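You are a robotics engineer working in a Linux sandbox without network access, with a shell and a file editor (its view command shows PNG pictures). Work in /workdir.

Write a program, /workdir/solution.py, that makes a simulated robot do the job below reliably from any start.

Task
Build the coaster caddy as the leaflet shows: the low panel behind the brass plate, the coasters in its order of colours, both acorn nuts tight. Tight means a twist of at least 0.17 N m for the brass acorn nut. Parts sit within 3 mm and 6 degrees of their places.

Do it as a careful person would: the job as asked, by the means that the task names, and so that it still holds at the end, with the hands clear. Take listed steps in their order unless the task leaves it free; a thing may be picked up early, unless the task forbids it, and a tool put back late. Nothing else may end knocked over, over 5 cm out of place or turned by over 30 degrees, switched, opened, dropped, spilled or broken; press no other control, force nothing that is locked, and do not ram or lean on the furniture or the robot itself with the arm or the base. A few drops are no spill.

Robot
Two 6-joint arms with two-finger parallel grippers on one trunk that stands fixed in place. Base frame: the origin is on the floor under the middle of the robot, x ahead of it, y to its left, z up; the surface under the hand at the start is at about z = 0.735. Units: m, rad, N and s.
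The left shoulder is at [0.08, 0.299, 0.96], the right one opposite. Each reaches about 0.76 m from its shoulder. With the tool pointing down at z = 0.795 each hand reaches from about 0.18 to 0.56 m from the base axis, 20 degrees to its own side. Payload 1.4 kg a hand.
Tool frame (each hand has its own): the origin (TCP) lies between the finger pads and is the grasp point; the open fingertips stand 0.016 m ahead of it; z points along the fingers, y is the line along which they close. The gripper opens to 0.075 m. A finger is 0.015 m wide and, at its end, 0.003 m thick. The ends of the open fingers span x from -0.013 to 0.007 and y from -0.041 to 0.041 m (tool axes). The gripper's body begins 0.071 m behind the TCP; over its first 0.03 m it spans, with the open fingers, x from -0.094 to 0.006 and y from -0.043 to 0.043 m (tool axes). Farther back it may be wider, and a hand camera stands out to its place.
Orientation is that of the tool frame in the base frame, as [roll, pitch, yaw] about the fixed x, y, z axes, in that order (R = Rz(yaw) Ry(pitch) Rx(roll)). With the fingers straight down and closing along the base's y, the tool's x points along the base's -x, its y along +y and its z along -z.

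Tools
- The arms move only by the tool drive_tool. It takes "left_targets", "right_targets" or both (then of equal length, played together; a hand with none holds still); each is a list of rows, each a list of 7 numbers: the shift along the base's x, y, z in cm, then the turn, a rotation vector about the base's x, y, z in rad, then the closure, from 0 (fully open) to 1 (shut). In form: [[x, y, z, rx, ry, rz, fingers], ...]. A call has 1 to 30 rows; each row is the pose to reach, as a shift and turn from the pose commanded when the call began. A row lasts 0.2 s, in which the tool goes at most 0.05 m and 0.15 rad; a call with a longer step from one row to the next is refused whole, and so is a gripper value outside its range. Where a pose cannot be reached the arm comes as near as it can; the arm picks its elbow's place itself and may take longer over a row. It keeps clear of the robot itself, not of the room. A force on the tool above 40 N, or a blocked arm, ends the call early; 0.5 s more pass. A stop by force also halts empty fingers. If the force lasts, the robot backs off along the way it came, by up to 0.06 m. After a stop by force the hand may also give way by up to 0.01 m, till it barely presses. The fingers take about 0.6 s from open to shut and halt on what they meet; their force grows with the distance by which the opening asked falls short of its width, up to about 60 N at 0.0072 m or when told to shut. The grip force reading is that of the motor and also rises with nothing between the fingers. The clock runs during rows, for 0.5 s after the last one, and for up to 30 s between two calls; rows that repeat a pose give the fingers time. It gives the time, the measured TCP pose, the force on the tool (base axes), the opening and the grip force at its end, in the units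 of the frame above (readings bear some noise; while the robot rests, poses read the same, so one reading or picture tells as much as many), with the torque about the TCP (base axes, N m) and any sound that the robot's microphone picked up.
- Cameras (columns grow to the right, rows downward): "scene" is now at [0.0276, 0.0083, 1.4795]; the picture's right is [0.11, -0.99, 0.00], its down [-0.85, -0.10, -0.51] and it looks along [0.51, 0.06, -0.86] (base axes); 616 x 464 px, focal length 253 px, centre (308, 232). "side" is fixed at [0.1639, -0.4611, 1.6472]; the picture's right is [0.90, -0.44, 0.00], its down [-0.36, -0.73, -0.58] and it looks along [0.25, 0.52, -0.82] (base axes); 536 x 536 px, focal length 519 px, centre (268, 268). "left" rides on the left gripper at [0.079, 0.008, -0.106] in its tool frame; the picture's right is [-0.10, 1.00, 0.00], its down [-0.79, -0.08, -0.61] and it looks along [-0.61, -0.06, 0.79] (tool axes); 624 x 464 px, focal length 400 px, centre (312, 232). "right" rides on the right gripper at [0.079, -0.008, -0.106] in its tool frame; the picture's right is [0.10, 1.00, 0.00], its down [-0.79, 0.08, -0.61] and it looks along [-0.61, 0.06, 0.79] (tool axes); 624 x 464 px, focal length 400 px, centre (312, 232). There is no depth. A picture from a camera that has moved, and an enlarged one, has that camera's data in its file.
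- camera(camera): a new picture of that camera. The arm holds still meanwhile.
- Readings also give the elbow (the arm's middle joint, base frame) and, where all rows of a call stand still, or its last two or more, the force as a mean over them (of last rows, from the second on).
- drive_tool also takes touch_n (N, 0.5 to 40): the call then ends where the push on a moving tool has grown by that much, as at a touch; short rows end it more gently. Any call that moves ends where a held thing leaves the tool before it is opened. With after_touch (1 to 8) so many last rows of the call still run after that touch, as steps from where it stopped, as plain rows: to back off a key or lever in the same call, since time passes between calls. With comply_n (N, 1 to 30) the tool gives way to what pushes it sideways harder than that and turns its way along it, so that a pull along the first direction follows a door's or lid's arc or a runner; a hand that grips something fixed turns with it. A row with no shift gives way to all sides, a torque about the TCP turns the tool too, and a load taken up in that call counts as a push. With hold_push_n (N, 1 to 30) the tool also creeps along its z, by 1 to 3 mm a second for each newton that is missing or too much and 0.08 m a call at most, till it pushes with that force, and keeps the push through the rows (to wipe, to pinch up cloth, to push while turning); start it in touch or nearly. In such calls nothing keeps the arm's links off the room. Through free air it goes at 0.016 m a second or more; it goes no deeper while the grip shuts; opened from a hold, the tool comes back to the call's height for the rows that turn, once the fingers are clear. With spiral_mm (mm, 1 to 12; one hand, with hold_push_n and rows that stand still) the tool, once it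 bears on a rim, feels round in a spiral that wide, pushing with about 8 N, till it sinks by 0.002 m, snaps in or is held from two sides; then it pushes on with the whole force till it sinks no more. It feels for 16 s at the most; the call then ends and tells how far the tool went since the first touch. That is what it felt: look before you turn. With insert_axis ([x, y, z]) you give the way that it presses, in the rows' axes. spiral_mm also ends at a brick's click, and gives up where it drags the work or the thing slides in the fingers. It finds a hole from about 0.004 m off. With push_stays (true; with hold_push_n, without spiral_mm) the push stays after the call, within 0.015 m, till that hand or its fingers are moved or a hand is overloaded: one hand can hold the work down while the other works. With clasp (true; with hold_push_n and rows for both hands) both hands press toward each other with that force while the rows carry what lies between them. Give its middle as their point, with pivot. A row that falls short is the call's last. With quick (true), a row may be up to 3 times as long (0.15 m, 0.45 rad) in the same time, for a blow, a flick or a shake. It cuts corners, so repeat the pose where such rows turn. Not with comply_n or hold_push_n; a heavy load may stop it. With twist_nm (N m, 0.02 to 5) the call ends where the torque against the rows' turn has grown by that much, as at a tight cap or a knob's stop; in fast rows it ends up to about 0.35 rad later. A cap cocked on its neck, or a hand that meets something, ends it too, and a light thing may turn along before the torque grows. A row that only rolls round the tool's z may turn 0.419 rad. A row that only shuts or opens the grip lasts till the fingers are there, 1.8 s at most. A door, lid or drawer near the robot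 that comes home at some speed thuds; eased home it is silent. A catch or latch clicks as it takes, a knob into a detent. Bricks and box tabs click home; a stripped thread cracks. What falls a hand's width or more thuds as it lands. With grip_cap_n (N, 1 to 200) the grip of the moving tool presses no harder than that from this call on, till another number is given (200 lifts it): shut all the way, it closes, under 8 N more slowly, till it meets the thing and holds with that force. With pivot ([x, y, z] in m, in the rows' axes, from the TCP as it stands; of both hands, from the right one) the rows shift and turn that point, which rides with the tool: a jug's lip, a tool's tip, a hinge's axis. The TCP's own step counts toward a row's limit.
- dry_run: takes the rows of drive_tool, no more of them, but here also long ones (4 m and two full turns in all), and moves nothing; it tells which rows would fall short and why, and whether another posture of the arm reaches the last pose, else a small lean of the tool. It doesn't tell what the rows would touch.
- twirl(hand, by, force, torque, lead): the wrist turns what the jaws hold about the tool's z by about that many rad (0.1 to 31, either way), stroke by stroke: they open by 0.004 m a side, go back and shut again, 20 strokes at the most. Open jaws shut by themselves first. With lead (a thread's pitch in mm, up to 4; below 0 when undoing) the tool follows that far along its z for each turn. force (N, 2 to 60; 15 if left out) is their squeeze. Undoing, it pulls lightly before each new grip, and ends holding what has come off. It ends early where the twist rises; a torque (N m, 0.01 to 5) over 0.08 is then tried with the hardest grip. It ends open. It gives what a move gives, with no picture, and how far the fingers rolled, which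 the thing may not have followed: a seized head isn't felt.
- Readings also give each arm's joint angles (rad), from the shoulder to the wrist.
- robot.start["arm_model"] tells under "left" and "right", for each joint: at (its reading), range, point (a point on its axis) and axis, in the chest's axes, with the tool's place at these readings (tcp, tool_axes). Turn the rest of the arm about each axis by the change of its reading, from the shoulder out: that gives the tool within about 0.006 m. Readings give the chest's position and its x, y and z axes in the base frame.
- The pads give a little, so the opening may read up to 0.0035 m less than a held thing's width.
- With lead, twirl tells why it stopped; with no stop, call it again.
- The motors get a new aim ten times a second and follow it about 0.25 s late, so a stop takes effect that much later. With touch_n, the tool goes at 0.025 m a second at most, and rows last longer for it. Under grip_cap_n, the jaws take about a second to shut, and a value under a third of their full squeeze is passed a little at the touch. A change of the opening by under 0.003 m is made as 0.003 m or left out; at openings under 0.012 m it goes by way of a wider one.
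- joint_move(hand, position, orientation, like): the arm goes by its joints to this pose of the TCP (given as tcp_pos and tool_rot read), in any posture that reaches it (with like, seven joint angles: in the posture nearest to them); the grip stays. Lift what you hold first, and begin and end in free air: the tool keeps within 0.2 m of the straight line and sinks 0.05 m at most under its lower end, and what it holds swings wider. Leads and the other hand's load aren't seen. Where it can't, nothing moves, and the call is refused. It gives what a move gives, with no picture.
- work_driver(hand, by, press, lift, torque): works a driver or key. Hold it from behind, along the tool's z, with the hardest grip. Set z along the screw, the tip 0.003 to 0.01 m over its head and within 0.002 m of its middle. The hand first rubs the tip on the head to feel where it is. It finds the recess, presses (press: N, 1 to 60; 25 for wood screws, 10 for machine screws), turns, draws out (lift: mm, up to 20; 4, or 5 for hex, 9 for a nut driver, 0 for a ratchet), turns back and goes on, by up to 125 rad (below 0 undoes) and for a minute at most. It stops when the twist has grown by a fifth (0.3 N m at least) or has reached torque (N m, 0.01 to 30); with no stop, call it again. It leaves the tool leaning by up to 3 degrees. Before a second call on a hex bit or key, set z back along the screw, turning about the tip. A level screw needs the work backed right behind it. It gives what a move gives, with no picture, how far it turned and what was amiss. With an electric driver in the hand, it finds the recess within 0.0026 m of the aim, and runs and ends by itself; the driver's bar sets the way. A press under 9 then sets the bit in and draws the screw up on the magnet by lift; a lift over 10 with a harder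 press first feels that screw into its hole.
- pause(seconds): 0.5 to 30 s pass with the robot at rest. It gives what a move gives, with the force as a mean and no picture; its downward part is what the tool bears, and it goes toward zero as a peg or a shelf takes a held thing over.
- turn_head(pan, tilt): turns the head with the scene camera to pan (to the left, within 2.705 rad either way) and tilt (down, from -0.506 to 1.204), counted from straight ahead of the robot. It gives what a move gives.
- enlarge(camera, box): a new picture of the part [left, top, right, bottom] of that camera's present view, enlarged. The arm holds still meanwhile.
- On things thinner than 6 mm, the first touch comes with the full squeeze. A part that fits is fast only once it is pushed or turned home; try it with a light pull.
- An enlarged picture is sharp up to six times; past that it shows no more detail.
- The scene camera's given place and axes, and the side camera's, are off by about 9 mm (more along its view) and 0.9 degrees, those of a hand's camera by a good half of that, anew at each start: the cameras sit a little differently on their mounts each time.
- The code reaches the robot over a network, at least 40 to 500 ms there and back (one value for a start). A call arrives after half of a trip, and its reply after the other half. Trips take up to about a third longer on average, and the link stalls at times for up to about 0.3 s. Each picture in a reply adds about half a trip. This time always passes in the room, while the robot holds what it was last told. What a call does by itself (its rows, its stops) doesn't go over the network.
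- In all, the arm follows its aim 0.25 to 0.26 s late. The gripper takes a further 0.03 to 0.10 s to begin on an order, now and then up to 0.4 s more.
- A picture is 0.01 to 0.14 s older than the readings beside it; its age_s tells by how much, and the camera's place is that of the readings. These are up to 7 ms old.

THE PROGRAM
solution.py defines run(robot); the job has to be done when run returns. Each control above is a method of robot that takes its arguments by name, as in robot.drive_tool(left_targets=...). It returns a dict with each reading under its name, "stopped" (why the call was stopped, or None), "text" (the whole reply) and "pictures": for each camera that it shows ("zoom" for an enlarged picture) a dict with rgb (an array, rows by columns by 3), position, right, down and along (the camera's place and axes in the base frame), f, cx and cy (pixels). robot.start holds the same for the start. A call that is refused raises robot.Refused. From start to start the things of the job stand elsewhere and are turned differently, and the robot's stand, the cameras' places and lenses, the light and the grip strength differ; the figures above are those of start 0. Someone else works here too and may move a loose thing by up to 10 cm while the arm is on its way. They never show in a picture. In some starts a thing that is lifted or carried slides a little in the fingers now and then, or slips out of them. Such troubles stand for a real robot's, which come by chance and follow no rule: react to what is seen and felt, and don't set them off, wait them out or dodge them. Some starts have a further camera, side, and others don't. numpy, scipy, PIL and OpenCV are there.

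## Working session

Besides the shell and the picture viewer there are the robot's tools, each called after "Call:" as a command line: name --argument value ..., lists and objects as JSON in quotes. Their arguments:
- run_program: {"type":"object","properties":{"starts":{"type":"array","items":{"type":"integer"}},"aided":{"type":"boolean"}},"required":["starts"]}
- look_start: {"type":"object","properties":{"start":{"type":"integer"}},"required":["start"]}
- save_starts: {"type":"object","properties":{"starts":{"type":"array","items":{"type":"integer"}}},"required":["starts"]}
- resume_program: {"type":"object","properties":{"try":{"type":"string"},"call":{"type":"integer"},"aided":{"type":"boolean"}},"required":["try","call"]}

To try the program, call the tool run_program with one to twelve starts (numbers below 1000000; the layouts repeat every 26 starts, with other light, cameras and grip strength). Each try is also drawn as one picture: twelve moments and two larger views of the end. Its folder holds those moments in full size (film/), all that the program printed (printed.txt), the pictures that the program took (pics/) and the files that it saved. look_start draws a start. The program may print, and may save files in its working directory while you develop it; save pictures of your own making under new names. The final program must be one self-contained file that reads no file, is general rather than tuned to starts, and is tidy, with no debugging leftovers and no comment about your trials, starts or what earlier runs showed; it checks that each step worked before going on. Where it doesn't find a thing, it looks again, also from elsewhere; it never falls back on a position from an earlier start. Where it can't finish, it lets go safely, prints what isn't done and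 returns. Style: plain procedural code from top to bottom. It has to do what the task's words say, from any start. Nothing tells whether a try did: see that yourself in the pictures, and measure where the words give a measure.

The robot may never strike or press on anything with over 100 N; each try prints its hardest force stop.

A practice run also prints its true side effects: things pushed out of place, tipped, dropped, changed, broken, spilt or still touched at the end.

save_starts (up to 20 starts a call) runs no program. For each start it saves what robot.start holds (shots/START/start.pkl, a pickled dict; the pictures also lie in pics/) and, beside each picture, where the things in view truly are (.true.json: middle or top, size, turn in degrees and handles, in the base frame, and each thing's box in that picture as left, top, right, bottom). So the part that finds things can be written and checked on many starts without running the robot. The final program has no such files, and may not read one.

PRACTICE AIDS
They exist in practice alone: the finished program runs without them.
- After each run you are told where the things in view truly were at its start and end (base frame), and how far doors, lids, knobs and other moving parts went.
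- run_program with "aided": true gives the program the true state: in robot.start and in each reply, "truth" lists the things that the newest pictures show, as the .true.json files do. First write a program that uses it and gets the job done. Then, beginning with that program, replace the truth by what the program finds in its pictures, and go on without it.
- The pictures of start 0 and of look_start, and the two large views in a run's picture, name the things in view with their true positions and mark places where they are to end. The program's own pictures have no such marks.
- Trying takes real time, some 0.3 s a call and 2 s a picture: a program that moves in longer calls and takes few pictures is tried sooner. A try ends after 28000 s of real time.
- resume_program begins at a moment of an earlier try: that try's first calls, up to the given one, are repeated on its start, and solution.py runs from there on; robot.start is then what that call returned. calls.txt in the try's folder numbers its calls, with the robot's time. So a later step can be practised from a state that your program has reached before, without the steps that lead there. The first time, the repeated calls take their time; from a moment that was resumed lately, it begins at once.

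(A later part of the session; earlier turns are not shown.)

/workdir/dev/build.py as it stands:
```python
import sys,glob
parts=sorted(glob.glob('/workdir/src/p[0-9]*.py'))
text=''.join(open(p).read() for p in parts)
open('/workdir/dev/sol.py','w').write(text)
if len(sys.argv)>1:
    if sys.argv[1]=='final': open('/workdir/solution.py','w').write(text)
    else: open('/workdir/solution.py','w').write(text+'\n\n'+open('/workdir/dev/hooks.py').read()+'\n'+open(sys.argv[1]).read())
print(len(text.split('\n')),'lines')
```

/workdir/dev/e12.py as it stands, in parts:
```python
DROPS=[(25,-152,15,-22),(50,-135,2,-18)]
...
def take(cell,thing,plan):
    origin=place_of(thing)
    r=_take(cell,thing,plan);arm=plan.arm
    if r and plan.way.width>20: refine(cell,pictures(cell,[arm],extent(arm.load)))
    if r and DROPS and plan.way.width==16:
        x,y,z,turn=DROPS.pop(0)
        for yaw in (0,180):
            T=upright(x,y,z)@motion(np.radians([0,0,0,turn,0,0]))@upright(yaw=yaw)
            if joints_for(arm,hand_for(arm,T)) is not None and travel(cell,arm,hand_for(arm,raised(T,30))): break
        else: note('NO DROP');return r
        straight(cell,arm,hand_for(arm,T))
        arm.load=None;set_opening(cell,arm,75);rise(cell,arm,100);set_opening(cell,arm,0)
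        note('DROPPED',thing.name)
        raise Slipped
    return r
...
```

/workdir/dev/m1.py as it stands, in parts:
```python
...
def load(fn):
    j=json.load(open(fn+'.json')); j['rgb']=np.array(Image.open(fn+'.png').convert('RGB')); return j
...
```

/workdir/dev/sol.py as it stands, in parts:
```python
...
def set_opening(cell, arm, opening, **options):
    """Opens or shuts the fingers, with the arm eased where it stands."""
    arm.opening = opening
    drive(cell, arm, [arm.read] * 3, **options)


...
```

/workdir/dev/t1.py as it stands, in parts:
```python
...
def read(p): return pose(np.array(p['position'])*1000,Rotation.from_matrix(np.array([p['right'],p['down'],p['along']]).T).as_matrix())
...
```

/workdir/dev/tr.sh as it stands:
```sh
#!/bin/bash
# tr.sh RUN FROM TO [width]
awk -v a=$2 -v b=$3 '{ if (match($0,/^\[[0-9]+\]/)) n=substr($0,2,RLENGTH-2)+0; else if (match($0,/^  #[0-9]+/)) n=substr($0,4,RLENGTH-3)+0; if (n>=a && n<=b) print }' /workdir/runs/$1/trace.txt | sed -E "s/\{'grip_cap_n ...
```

Call:
resume_program --try "022_start101" --call 71

```text
start 101: the program ran to its end; ended at 268 s after 61 calls; force stops 0; side effects: none; picture: runs/029_start101/film.png
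truly, at the start (base frame, m): walnut caddy end middle [0.53, -0.213, 0.806], turned 90.0 degrees; walnut caddy end middle [0.53, -0.283, 0.806], turned 90.0 degrees; tall leather panel middle [0.455, 0.202, 0.776], turned -90.0 degrees; low leather panel middle [0.4, 0.202, 0.762], turned -90.0 degrees; small burgundy coaster middle [0.54, 0.181, 0.789], turned -90.0 degrees; small green coaster middle [0.54, 0.292, 0.789], turned -90.0 degrees; small black coaster middle [0.54, 0.107, 0.789], turned -90.0 degrees; small black coaster middle [0.54, 0.218, 0.789], turned -90.0 degrees; small green coaster middle [0.54, 0.144, 0.789], turned -90.0 degrees; small burgundy coaster middle [0.54, 0.255, 0.789], turned -90.0 degrees; caddy handle middle [0.41, -0.253, 0.76], turned -90.0 degrees; brass acorn nut middle [0.485, -0.353, 0.754], turned -90.0 degrees; brass acorn nut middle [0.542, -0.343, 0.754], turned -127.0 degrees; caddy base middle [0.5, -0.043, 0.822], turned -90.0 degrees; caddy project board middle [0.5, -0.043, 0.752], turned -90.0 degrees; brass letter y type middle [0.57, 0.438, 0.754], turned 87.0 degrees
truly, at the end (base frame, m): walnut caddy end middle [0.499, 0.051, 0.816], turned -90.0 degrees; walnut caddy end middle [0.5, -0.137, 0.816], turned 90.0 degrees; tall leather panel middle [0.455, 0.202, 0.776], turned -90.0 degrees; low leather panel middle [0.4, 0.202, 0.762], turned -90.0 degrees; small burgundy coaster middle [0.54, 0.181, 0.789], turned -90.0 degrees; small green coaster middle [0.54, 0.292, 0.789], turned -90.0 degrees; small black coaster middle [0.54, 0.107, 0.789], turned -90.0 degrees; small black coaster middle [0.54, 0.218, 0.789], turned -90.0 degrees; small green coaster middle [0.54, 0.144, 0.789], turned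 -90.0 degrees; small burgundy coaster middle [0.54, 0.255, 0.789], turned -90.0 degrees; caddy handle middle [0.41, -0.253, 0.76], turned -90.0 degrees; brass acorn nut middle [0.485, -0.353, 0.754], turned -90.0 degrees; brass acorn nut middle [0.542, -0.343, 0.754], turned -126.0 degrees; caddy base middle [0.5, -0.043, 0.822], turned -90.0 degrees; caddy project board middle [0.5, -0.043, 0.752], turned -90.0 degrees; caddy leaflet middle [0.802, -0.161, 0.868], turned -92.0 degrees
```

```bash
cd /workdir; dev/tr.sh 029_start101 71 280 170 | grep -E 'PLAN|TAKE|LOOK_FOR|DROP|SNAP|INSERT|failed|SET_DOWN|FITTED|left end:' | head -60
```

```text
[71] PLAN left end r at [0. 0. 86.] yaw -0 pitch 30 goal [-108. 20. 0.] 90 cost 0.45 drop 0
[75] look board:114/0.96 base:117/0.64 left end:136/0.92 rel base [0.19 -0.07 -0.21]
[79] TAKE left end True
[79] travel failed right [25.74 -119.5 125.45]
[79] NO DROP
[83] look board:118/0.73 base:329/0.80 left end:109/0.88 rel base [-0.03 -0.2 -0.03] grip [0.67 -0.03 1.41 -0.19 0.23 -0.07]
[88] SET_DOWN True
[88] PLAN left end l at [0. 0. 86.] yaw 180 pitch 45 goal [0. 93. 10.] 180 cost 0.73 drop 0
[92] look board:96/0.96 base:246/0.74 left end:117/0.93 rel base [0.19 -0.42 -0.1 ]
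[96] TAKE left end True
[96] travel failed left [50.42 -108.17 114.56]
[96] NO DROP
[101] look board:266/0.92 base:99/0.87 left end:133/0.74 rel [1.01 -0.14 184.88 -0.28 -0.18 -0.3 ] base [-0.01 -0.31 -0. ] grip [1.52 -0.15 0.14 -0. 0.3 -0.15]
[105] look board:280/0.93 base:89/0.88 left end:145/0.74 rel [0.47 -1.26 152.32 -0.37 -0.23 0.15] base [-0. -0.59 0.01] grip [1.33 -0.14 0.26 -0.02 0.25 -0.14]
[114] look board:271/0.93 base:89/0.89 left end:146/0.68 rel [-0.87 -0.25 156.7 -0.24 0.37 -0.03] base [0.02 -0.64 0.03] grip [1.46 -0.12 0.16 -0.04 0.22 -0.13]
[126] look board:229/0.92 base:187/0.90 left end:119/0.80 rel [0.58 -0.49 18.11 0.13 0.07 0.35] base [-0.17 -0.32 -0.05] grip [1.44 -0.11 0.12 -0.02 -0.1 -0.08]
[132] look board:302/0.93 base:160/0.89 left end:116/0.91 rel [0.61 -0.56 0.22 0.12 -0.01 0.21] base [-0.19 -0.38 -0.09]
[132] INSERT left end True [0.61 -0.56 0.22 0.12 -0.01 0.21]
[132] FITTED left end 0.94
```

```bash
cd /workdir/dev; export OMP_NUM_THREADS=1
sed -i 's/^DROPS=.*/DROPS=[(40,-151,20,-3)]/; s/travel(cell,arm,hand_for(arm,raised(T,30)))/straight(cell,arm,hand_for(arm,raised(T,30)))/; s/set_opening(cell,arm,75)/set_opening(cell,arm,60)/' e12.py; python3 build.py e12.py
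```

```text
1950 lines
```

Call:
resume_program --try "022_start101" --call 71

```text
start 101: the program ran to its end; ended at 302 s after 73 calls; force stops 0; side effects: none; picture: runs/030_start101/film.png
truly, at the start (base frame, m): walnut caddy end middle [0.53, -0.213, 0.806], turned 90.0 degrees; walnut caddy end middle [0.53, -0.283, 0.806], turned 90.0 degrees; tall leather panel middle [0.455, 0.202, 0.776], turned -90.0 degrees; low leather panel middle [0.4, 0.202, 0.762], turned -90.0 degrees; small burgundy coaster middle [0.54, 0.181, 0.789], turned -90.0 degrees; small green coaster middle [0.54, 0.292, 0.789], turned -90.0 degrees; small black coaster middle [0.54, 0.107, 0.789], turned -90.0 degrees; small black coaster middle [0.54, 0.218, 0.789], turned -90.0 degrees; small green coaster middle [0.54, 0.144, 0.789], turned -90.0 degrees; small burgundy coaster middle [0.54, 0.255, 0.789], turned -90.0 degrees; caddy handle middle [0.41, -0.253, 0.76], turned -90.0 degrees; brass acorn nut middle [0.485, -0.353, 0.754], turned -90.0 degrees; brass acorn nut middle [0.542, -0.343, 0.754], turned -127.0 degrees; caddy base middle [0.5, -0.043, 0.822], turned -90.0 degrees; caddy project board middle [0.5, -0.043, 0.752], turned -90.0 degrees; brass letter y type middle [0.57, 0.438, 0.754], turned 87.0 degrees
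truly, at the end (base frame, m): walnut caddy end middle [0.499, 0.051, 0.816], turned -90.0 degrees; walnut caddy end middle [0.5, -0.137, 0.816], turned 90.0 degrees; tall leather panel middle [0.455, 0.202, 0.776], turned -90.0 degrees; low leather panel middle [0.4, 0.202, 0.762], turned -90.0 degrees; small burgundy coaster middle [0.54, 0.181, 0.789], turned -90.0 degrees; small green coaster middle [0.54, 0.292, 0.789], turned -90.0 degrees; small black coaster middle [0.54, 0.107, 0.789], turned -90.0 degrees; small black coaster middle [0.54, 0.218, 0.789], turned -90.0 degrees; small green coaster middle [0.54, 0.144, 0.789], turned -90.0 degrees; small burgundy coaster middle [0.54, 0.255, 0.789], turned -90.0 degrees; caddy handle middle [0.41, -0.253, 0.76], turned -90.0 degrees; brass acorn nut middle [0.485, -0.353, 0.754], turned -90.0 degrees; brass acorn nut middle [0.542, -0.343, 0.754], turned -126.0 degrees; caddy base middle [0.5, -0.043, 0.822], turned -90.0 degrees; caddy project board middle [0.5, -0.043, 0.752], turned -90.0 degrees; caddy leaflet middle [0.802, -0.161, 0.868], turned -92.0 degrees
```

```bash
cd /workdir; dev/tr.sh 030_start101 71 280 170 | grep -E 'PLAN|TAKE|LOOK_FOR|DROP|SNAP|INSERT|failed|SET_DOWN|FITTED|left end:' | head -60
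```

```text
[71] PLAN left end r at [0. 0. 86.] yaw -0 pitch 30 goal [-108. 20. 0.] 90 cost 0.45 drop 0
[75] look board:114/0.96 base:116/0.65 left end:136/0.93 rel base [0.18 -0.06 -0.2 ]
[80] TAKE left end True
[85] DROPPED left end
[88] LOOK_FOR left end True [43.39 -142.51 0. -0.03 0.04 -1.47] None
[88] PLAN left end r at [0. 0. 105.] yaw -0 pitch 25 goal [-108. 20. 0.] 90 cost 1.08 drop 0
[91] look board:146/0.95 base:147/0.73 left end:146/0.90 rel base [0.04 -0.22 -0.08]
[95] TAKE left end True
[100] look board:105/0.70 base:353/0.77 left end:119/0.89 rel base [-0.03 -0.2 0.01] grip [-0.5 -0.06 0.9 0.01 -0. 0.05]
[105] SET_DOWN True
[107] look board:174/0.82 base:354/0.78 left end:120/0.93 rel base [-0.02 -0.23 -0.02]
[107] PLAN left end l at [0. 0. 86.] yaw 180 pitch 45 goal [0. 93. 10.] 180 cost 0.75 drop 0
[111] look board:90/0.96 base:243/0.74 left end:116/0.91 rel base [0.21 -0.42 -0.08]
[116] TAKE left end True
[121] look board:266/0.92 base:95/0.87 left end:135/0.75 rel [0.95 -1.51 186.58 -0.58 -0.02 -0.52] base [0. -0.3 -0.02] grip [0.19 -0.07 -0.15 -0. 0.21 -0.06]
[125] look board:281/0.92 base:84/0.92 left end:144/0.74 rel [0.32 -1.64 152.94 -0.44 -0.39 0.12] base [-0.01 -0.61 0. ] grip [-0.1 -0.07 0.03 0. 0.35 -0.06]
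[137] look board:231/0.88 base:192/0.92 left end:120/0.82 rel [0.62 -0.93 17.91 -0.21 -0.13 0.26] base [-0.24 -0.35 -0.04] grip [0.09 -0.09 -0.12 -0.04 0.09 -0.09]
[144] look board:303/0.91 base:156/0.84 left end:112/0.88 rel [0.49 -0.56 0.29 0.04 0.01 0.2 ] base [-0.23 -0.46 -0.07]
[144] INSERT left end True [0.49 -0.56 0.29 0.04 0.01 0.2 ]
[144] FITTED left end 0.83
```

```bash
cd /workdir/dev; export OMP_NUM_THREADS=1
python3 - <<'E'
s=open('e12.py').read()
s=s.replace('DROPS=[(40,-151,20,-3)]','''DROPS=[(38,-159,17,-14)]
_handling=handling
def handling(name):
    w=_handling(name)
    if DROPS and name=='left end': w.grips=[g for g in w.grips if g[0][2,3]>100]
    return w''').replace('set_opening(cell,arm,60)','set_opening(cell,arm,36)')
open('e12.py','w').write(s)
E
python3 build.py e12.py
```

```text
1950 lines
```

Call:
resume_program --try "022_start101" --call 71

```text
start 101: the program ran to its end; ended at 383 s after 89 calls; force stops 0; side effects: none; picture: runs/031_start101/film.png
truly, at the start (base frame, m): walnut caddy end middle [0.53, -0.213, 0.806], turned 90.0 degrees; walnut caddy end middle [0.53, -0.283, 0.806], turned 90.0 degrees; tall leather panel middle [0.455, 0.202, 0.776], turned -90.0 degrees; low leather panel middle [0.4, 0.202, 0.762], turned -90.0 degrees; small burgundy coaster middle [0.54, 0.181, 0.789], turned -90.0 degrees; small green coaster middle [0.54, 0.292, 0.789], turned -90.0 degrees; small black coaster middle [0.54, 0.107, 0.789], turned -90.0 degrees; small black coaster middle [0.54, 0.218, 0.789], turned -90.0 degrees; small green coaster middle [0.54, 0.144, 0.789], turned -90.0 degrees; small burgundy coaster middle [0.54, 0.255, 0.789], turned -90.0 degrees; caddy handle middle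 [0.41, -0.253, 0.76], turned -90.0 degrees; brass acorn nut middle [0.485, -0.353, 0.754], turned -90.0 degrees; brass acorn nut middle [0.542, -0.343, 0.754], turned -127.0 degrees; caddy base middle [0.5, -0.043, 0.822], turned -90.0 degrees; caddy project board middle [0.5, -0.043, 0.752], turned -90.0 degrees; brass letter y type middle [0.57, 0.438, 0.754], turned 87.0 degrees
truly, at the end (base frame, m): walnut caddy end middle [0.499, 0.05, 0.816], turned -90.0 degrees; walnut caddy end middle [0.5, -0.136, 0.816], turned 90.0 degrees; tall leather panel middle [0.455, 0.202, 0.776], turned -90.0 degrees; low leather panel middle [0.4, 0.202, 0.762], turned -90.0 degrees; small burgundy coaster middle [0.54, 0.181, 0.789], turned -90.0 degrees; small green coaster middle [0.54, 0.292, 0.789], turned -90.0 degrees; small black coaster middle [0.54, 0.107, 0.789], turned -90.0 degrees; small black coaster middle [0.54, 0.218, 0.789], turned -90.0 degrees; small green coaster middle [0.54, 0.144, 0.789], turned -90.0 degrees; small burgundy coaster middle [0.54, 0.255, 0.789], turned -90.0 degrees; caddy handle middle [0.41, -0.253, 0.76], turned -90.0 degrees; brass acorn nut middle [0.485, -0.353, 0.754], turned -90.0 degrees; brass acorn nut middle [0.542, -0.343, 0.754], turned -126.0 degrees; caddy base middle [0.5, -0.043, 0.822], turned -90.0 degrees; caddy project board middle [0.5, -0.043, 0.752], turned -90.0 degrees; caddy leaflet middle [0.802, -0.161, 0.868], turned -92.0 degrees
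```

```bash
cd /workdir; dev/tr.sh 031_start101 71 280 170 | grep -E 'PLAN|TAKE|LOOK_FOR|DROP|SNAP|INSERT|failed|SET_DOWN|FITTED|left end:' | head -60
```

```text
[71] PLAN left end r at [0. 0. 105.] yaw -0 pitch 30 goal [-108. 20. 0.] 90 cost 0.95 drop 0
[75] look board:114/0.96 base:116/0.63 left end:136/0.93 rel base [0.17 -0.07 -0.2 ]
[79] TAKE left end True
[84] DROPPED left end
[87] LOOK_FOR left end False [30. -170. 0. 0. 0. 0.] None
[88] LOOK_FOR left end False [30. -170. 0. 0. 0. 0.] None
[89] SNAP left end [25.73 248.17 -0.01 -0.04 -0. 26.05]
[89] LOOK_FOR left end False [30. -170. 0. 0. 0. 0.] None
[91] LOOK_FOR left end False [30. -170. 0. 0. 0. 0.] None
[93] LOOK_FOR left end False [30. -170. 0. 0. 0. 0.] None
[95] LOOK_FOR left end False [30. -170. 0. 0. 0. 0.] None
[96] travel failed left [-96.23 -95.15 191.09]
[96] travel failed left [-108.48 -218.59 191.09]
[96] travel failed left [6.2 -25.19 191.09]
[97] SNAP left end [37.46 -150.33 10.38 -19.9 0.39 0.3 ]
[97] LOOK_FOR left end True [37.6 -150.41 11.13 -20.02 -0.01 0.15] None
[97] PLAN left end r at [22. 0. 78.] yaw -0 pitch 25 goal [-108. -10. 0.] 90 cost 4.32 drop 0
[100] look board:107/0.98 base:141/0.82 left end:73/0.85 rel base [0.02 -0.21 -0.17]
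[105] TAKE left end True
[109] look board:86/0.77 base:354/0.83 left end:89/0.94 rel base [-0.02 -0.2 -0.09] grip [-0.56 -0.19 -0.06 -0.26 0.31 -0.09]
[114] SET_DOWN True
[116] look board:153/0.81 base:361/0.78 left end:123/0.89 rel base [-0. -0.11 -0. ]
[116] PLAN left end l at [0. 0. 86.] yaw 180 pitch 45 goal [0. 93. 10.] 180 cost 0.75 drop 0
[120] look board:79/0.97 base:197/0.73 left end:116/0.90 rel base [0.08 0.15 -0.02]
[124] TAKE left end True
[129] look board:264/0.99 base:132/0.89 left end:142/0.76 rel [0.83 -0.06 184.57 -0.58 -0.53 -0.34] base [-0.02 -0.24 0.03] grip [0.19 -0.14 -0.65 -0.03 0.31 -0.1 ]
[133] look board:272/0.99 base:120/0.90 left end:145/0.77 rel [1.08 -1.59 153.34 -0.25 -0.31 0.11] base [-0.01 -0.63 0.02] grip [0.16 -0.14 -0.68 -0.02 0.16 -0.1 ]
[142] look board:263/0.98 base:119/0.92 left end:145/0.76 rel [0.07 0.69 156.07 0.04 0.37 0.13] base [0. -0.69 0.04] grip [0.1 -0.14 -0.64 -0.02 0.24 -0.1 ]
[154] look board:225/0.95 base:200/0.91 left end:147/0.80 rel [0.72 -0.41 18.16 0. -0.2 0.06] base [-0.17 -0.29 -0.01] grip [0.12 -0.12 -0.7 -0.02 0.01 -0.1 ]
[160] look board:293/0.95 base:181/0.90 left end:125/0.86 rel [0.69 -0.17 0.16 0.07 -0.06 0.31] base [-0.18 -0.42 -0.07]
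[160] INSERT left end True [0.69 -0.17 0.16 0.07 -0.06 0.31]
[160] FITTED left end 0.69
```

```bash
cd /workdir; ls shots/3 shots/3/pics 2>&1 | head -20; python3 - <<'E'
import json,glob,collections
c=collections.Counter()
for d in glob.glob('shots/*'):
    seen={}
    for f in glob.glob(d+'/pics/*.true.json')+glob.glob(d+'/*.true.json'):
        j=json.load(open(f))
        for t in (j if isinstance(j,list) else j.get('things',j.get('truth',[]))):
            seen[t.get('name')]=t
    for k,t in seen.items():
        if k and ('base' in k or 'leaflet' in k or 'board' in k): c[(k,round(t.get('turn',t.get('turn_deg',0))/10)*10)]+=1
print(c)
print(list(seen.values())[0])
E
```

```text
shots/3:
pics
start.pkl

shots/3/pics:
000_left.json
000_left.png
000_left.true.json
000_right.json
000_right.png
000_right.true.json
000_scene.json
000_scene.png
000_scene.true.json
000_side.json
000_side.png
000_side.true.json
Counter({('caddy base', 0): 32, ('caddy project board', 0): 31})
{'name': 'walnut caddy end', 'centre': [0.53, -0.283, 0.806], 'size': [0.016, 0.12, 0.125], 'yaw': 90.0, 'tilt': 0, 'foot_top_z': [0.744, 0.869]}
```

```bash
cd /workdir; python3 - <<'E'
import json,glob,collections,cv2,numpy as np,os
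c=collections.Counter();tiles=[]
for n in range(40):
    d=f'shots/{n}';seen={}
    for f in glob.glob(d+'/pics/*.true.json'):
        j=json.load(open(f))
        for t in (j if isinstance(j,list) else j.get('things',j.get('truth',[]))): seen[t.get('name')]=t
    for k,t in seen.items():
        if k and ('base' in k or 'board' in k): c[(k,round(t['yaw']))]+=1
print(c)
E
ls runs/031_start101/pics | head -30
```

```text
Counter({('caddy base', -90): 32, ('caddy project board', -90): 31})
092_zoom.json
092_zoom.png
095_right.json
095_right.png
097_zoom.json
097_zoom.png
111_zoom.json
111_zoom.png
112_zoom.json
112_zoom.png
113_zoom.json
113_zoom.png
116_right.json
116_right.png
119_right.json
119_right.png
122_right.json
122_right.png
125_zoom.json
125_zoom.png
128_right.json
128_right.png
129_zoom.json
129_zoom.png
138_right.json
138_right.png
139_zoom.json
139_zoom.png
145_right.json
145_right.png
```

```bash
cd /workdir; python3 - <<'E'
import json,glob,cv2,numpy as np,os
org={**{k:(450,57) for k in (0,1,9,20)},17:(500,7),**{k:(500,-93) for k in (4,12,15,25)},24:(500,-143)}
tiles=[];done=set()
for n in range(40):
    if n%26 in done: continue
    ox,oy=org.get(n%26,(500,-43));f=f'shots/{n}/pics/000_side'
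    if not os.path.exists(f+'.png'): continue
    j=json.load(open(f+'.json'));im=cv2.imread(f+'.png')
    P=np.array([(ox+302+dx,oy-118+dy,868+dz) for dx,dy,dz in ((50,230,150),(50,-230,150),(-50,-230,-150),(-50,230,-150))])/1000-j['position']
    R=np.array([j['right'],j['down'],j['along']]);q=P@R.T;px=q[:,:2]/q[:,2:]*j['f']+[j['cx'],j['cy']]
    H=cv2.getPerspectiveTransform(px.astype('f4'),np.float32([[0,0],[380,0],[380,260],[0,260]]))
    t=cv2.warpPerspective(im,H,(380,260),flags=cv2.INTER_CUBIC);cv2.putText(t,str(n),(4,20),0,.7,(0,0,255),2);tiles.append(t);done.add(n%26)
print(sorted(done))
while len(tiles)%5: tiles.append(tiles[0]*0)
cv2.imwrite('/tmp/leaf.png',np.vstack([np.hstack(tiles[i:i+5]) for i in range(0,len(tiles),5)]))
E
```

```text
[0, 1, 2, 3, 4, 5, 6, 7, 8, 9, 10, 11, 12, 13, 14, 15, 16, 17, 18, 19, 20, 21, 22, 23, 24, 25]
```

View /tmp/leaf.png

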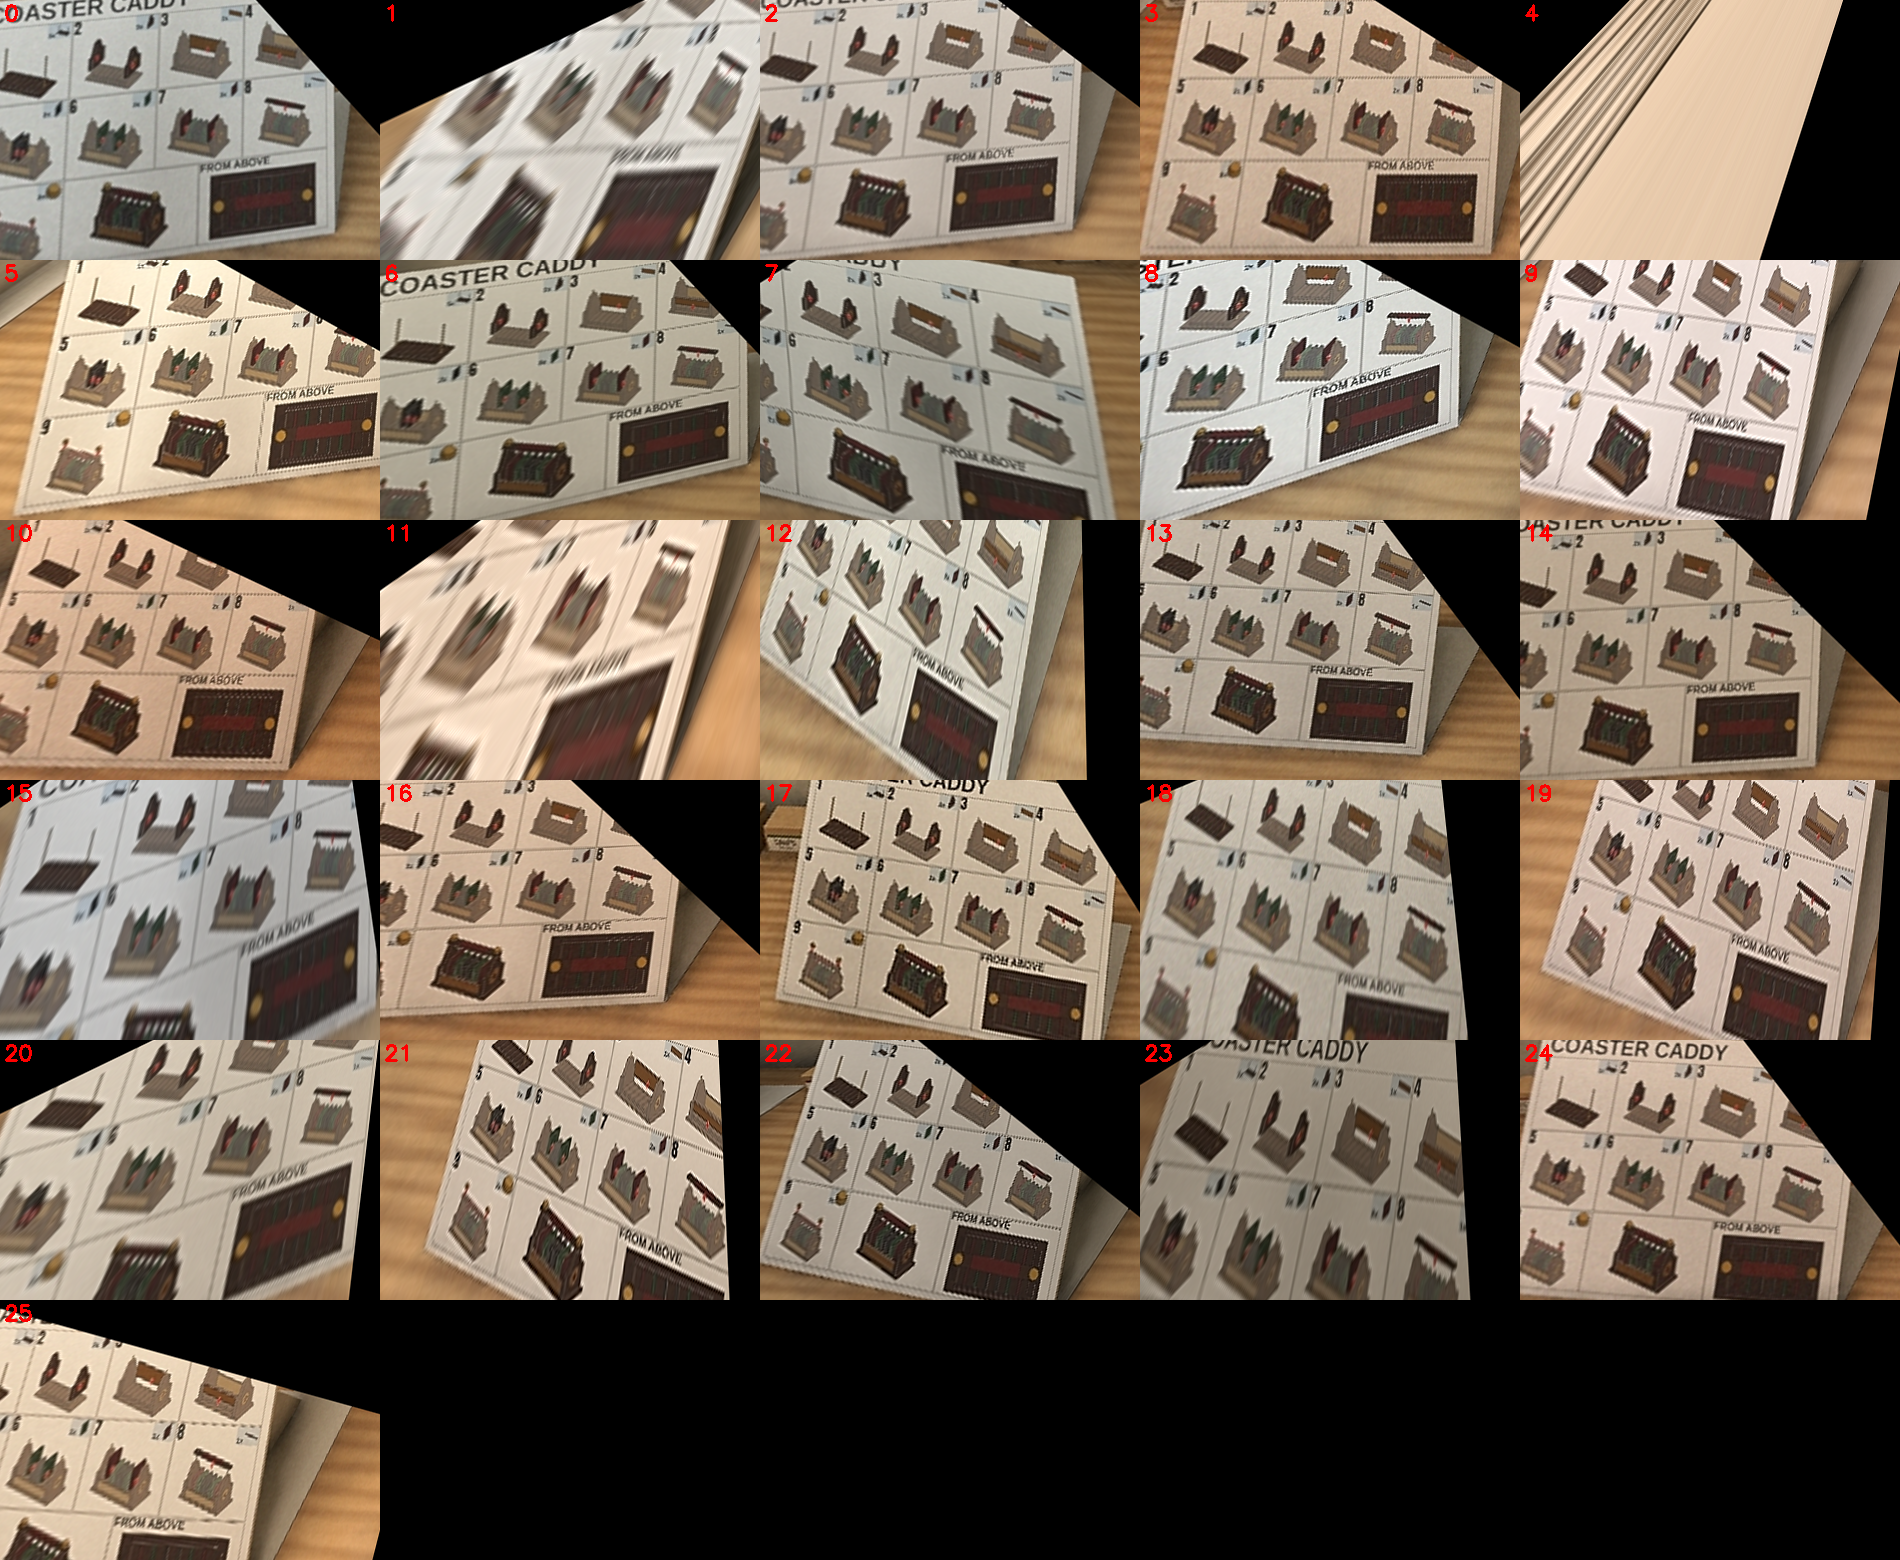

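```bash
cd /workdir/dev; export OMP_NUM_THREADS=1; python3 build.py e0.py; python3 lint.py; timeout 500 python3 ksim.py 91,58 0 2>&1 | tail -n 8 | cut -c1-200; cp -r ../src ../old/src032
```

```text
1950 lines
unused top ['run']
fields never read set()
long lines []
== 91 stand [-497.2   35.2 -744. ] nuts [array([  -0.1, -316. ,   -0. ]), array([  50., -310.,   -0.])]
The right nut is down on the handle and took a twist of 0.34 N m.
The left nut is down on the handle and took a twist of 0.34 N m.
total 1140
== 58 stand [-486.1   41.7 -744. ] nuts [array([  31.8, -300. ,    0. ]), array([ -15.2, -310. ,   -0. ])]
The right nut is down on the handle and took a twist of 0.32 N m.
The left nut is down on the handle and took a twist of 0.40 N m.
total 1128
```

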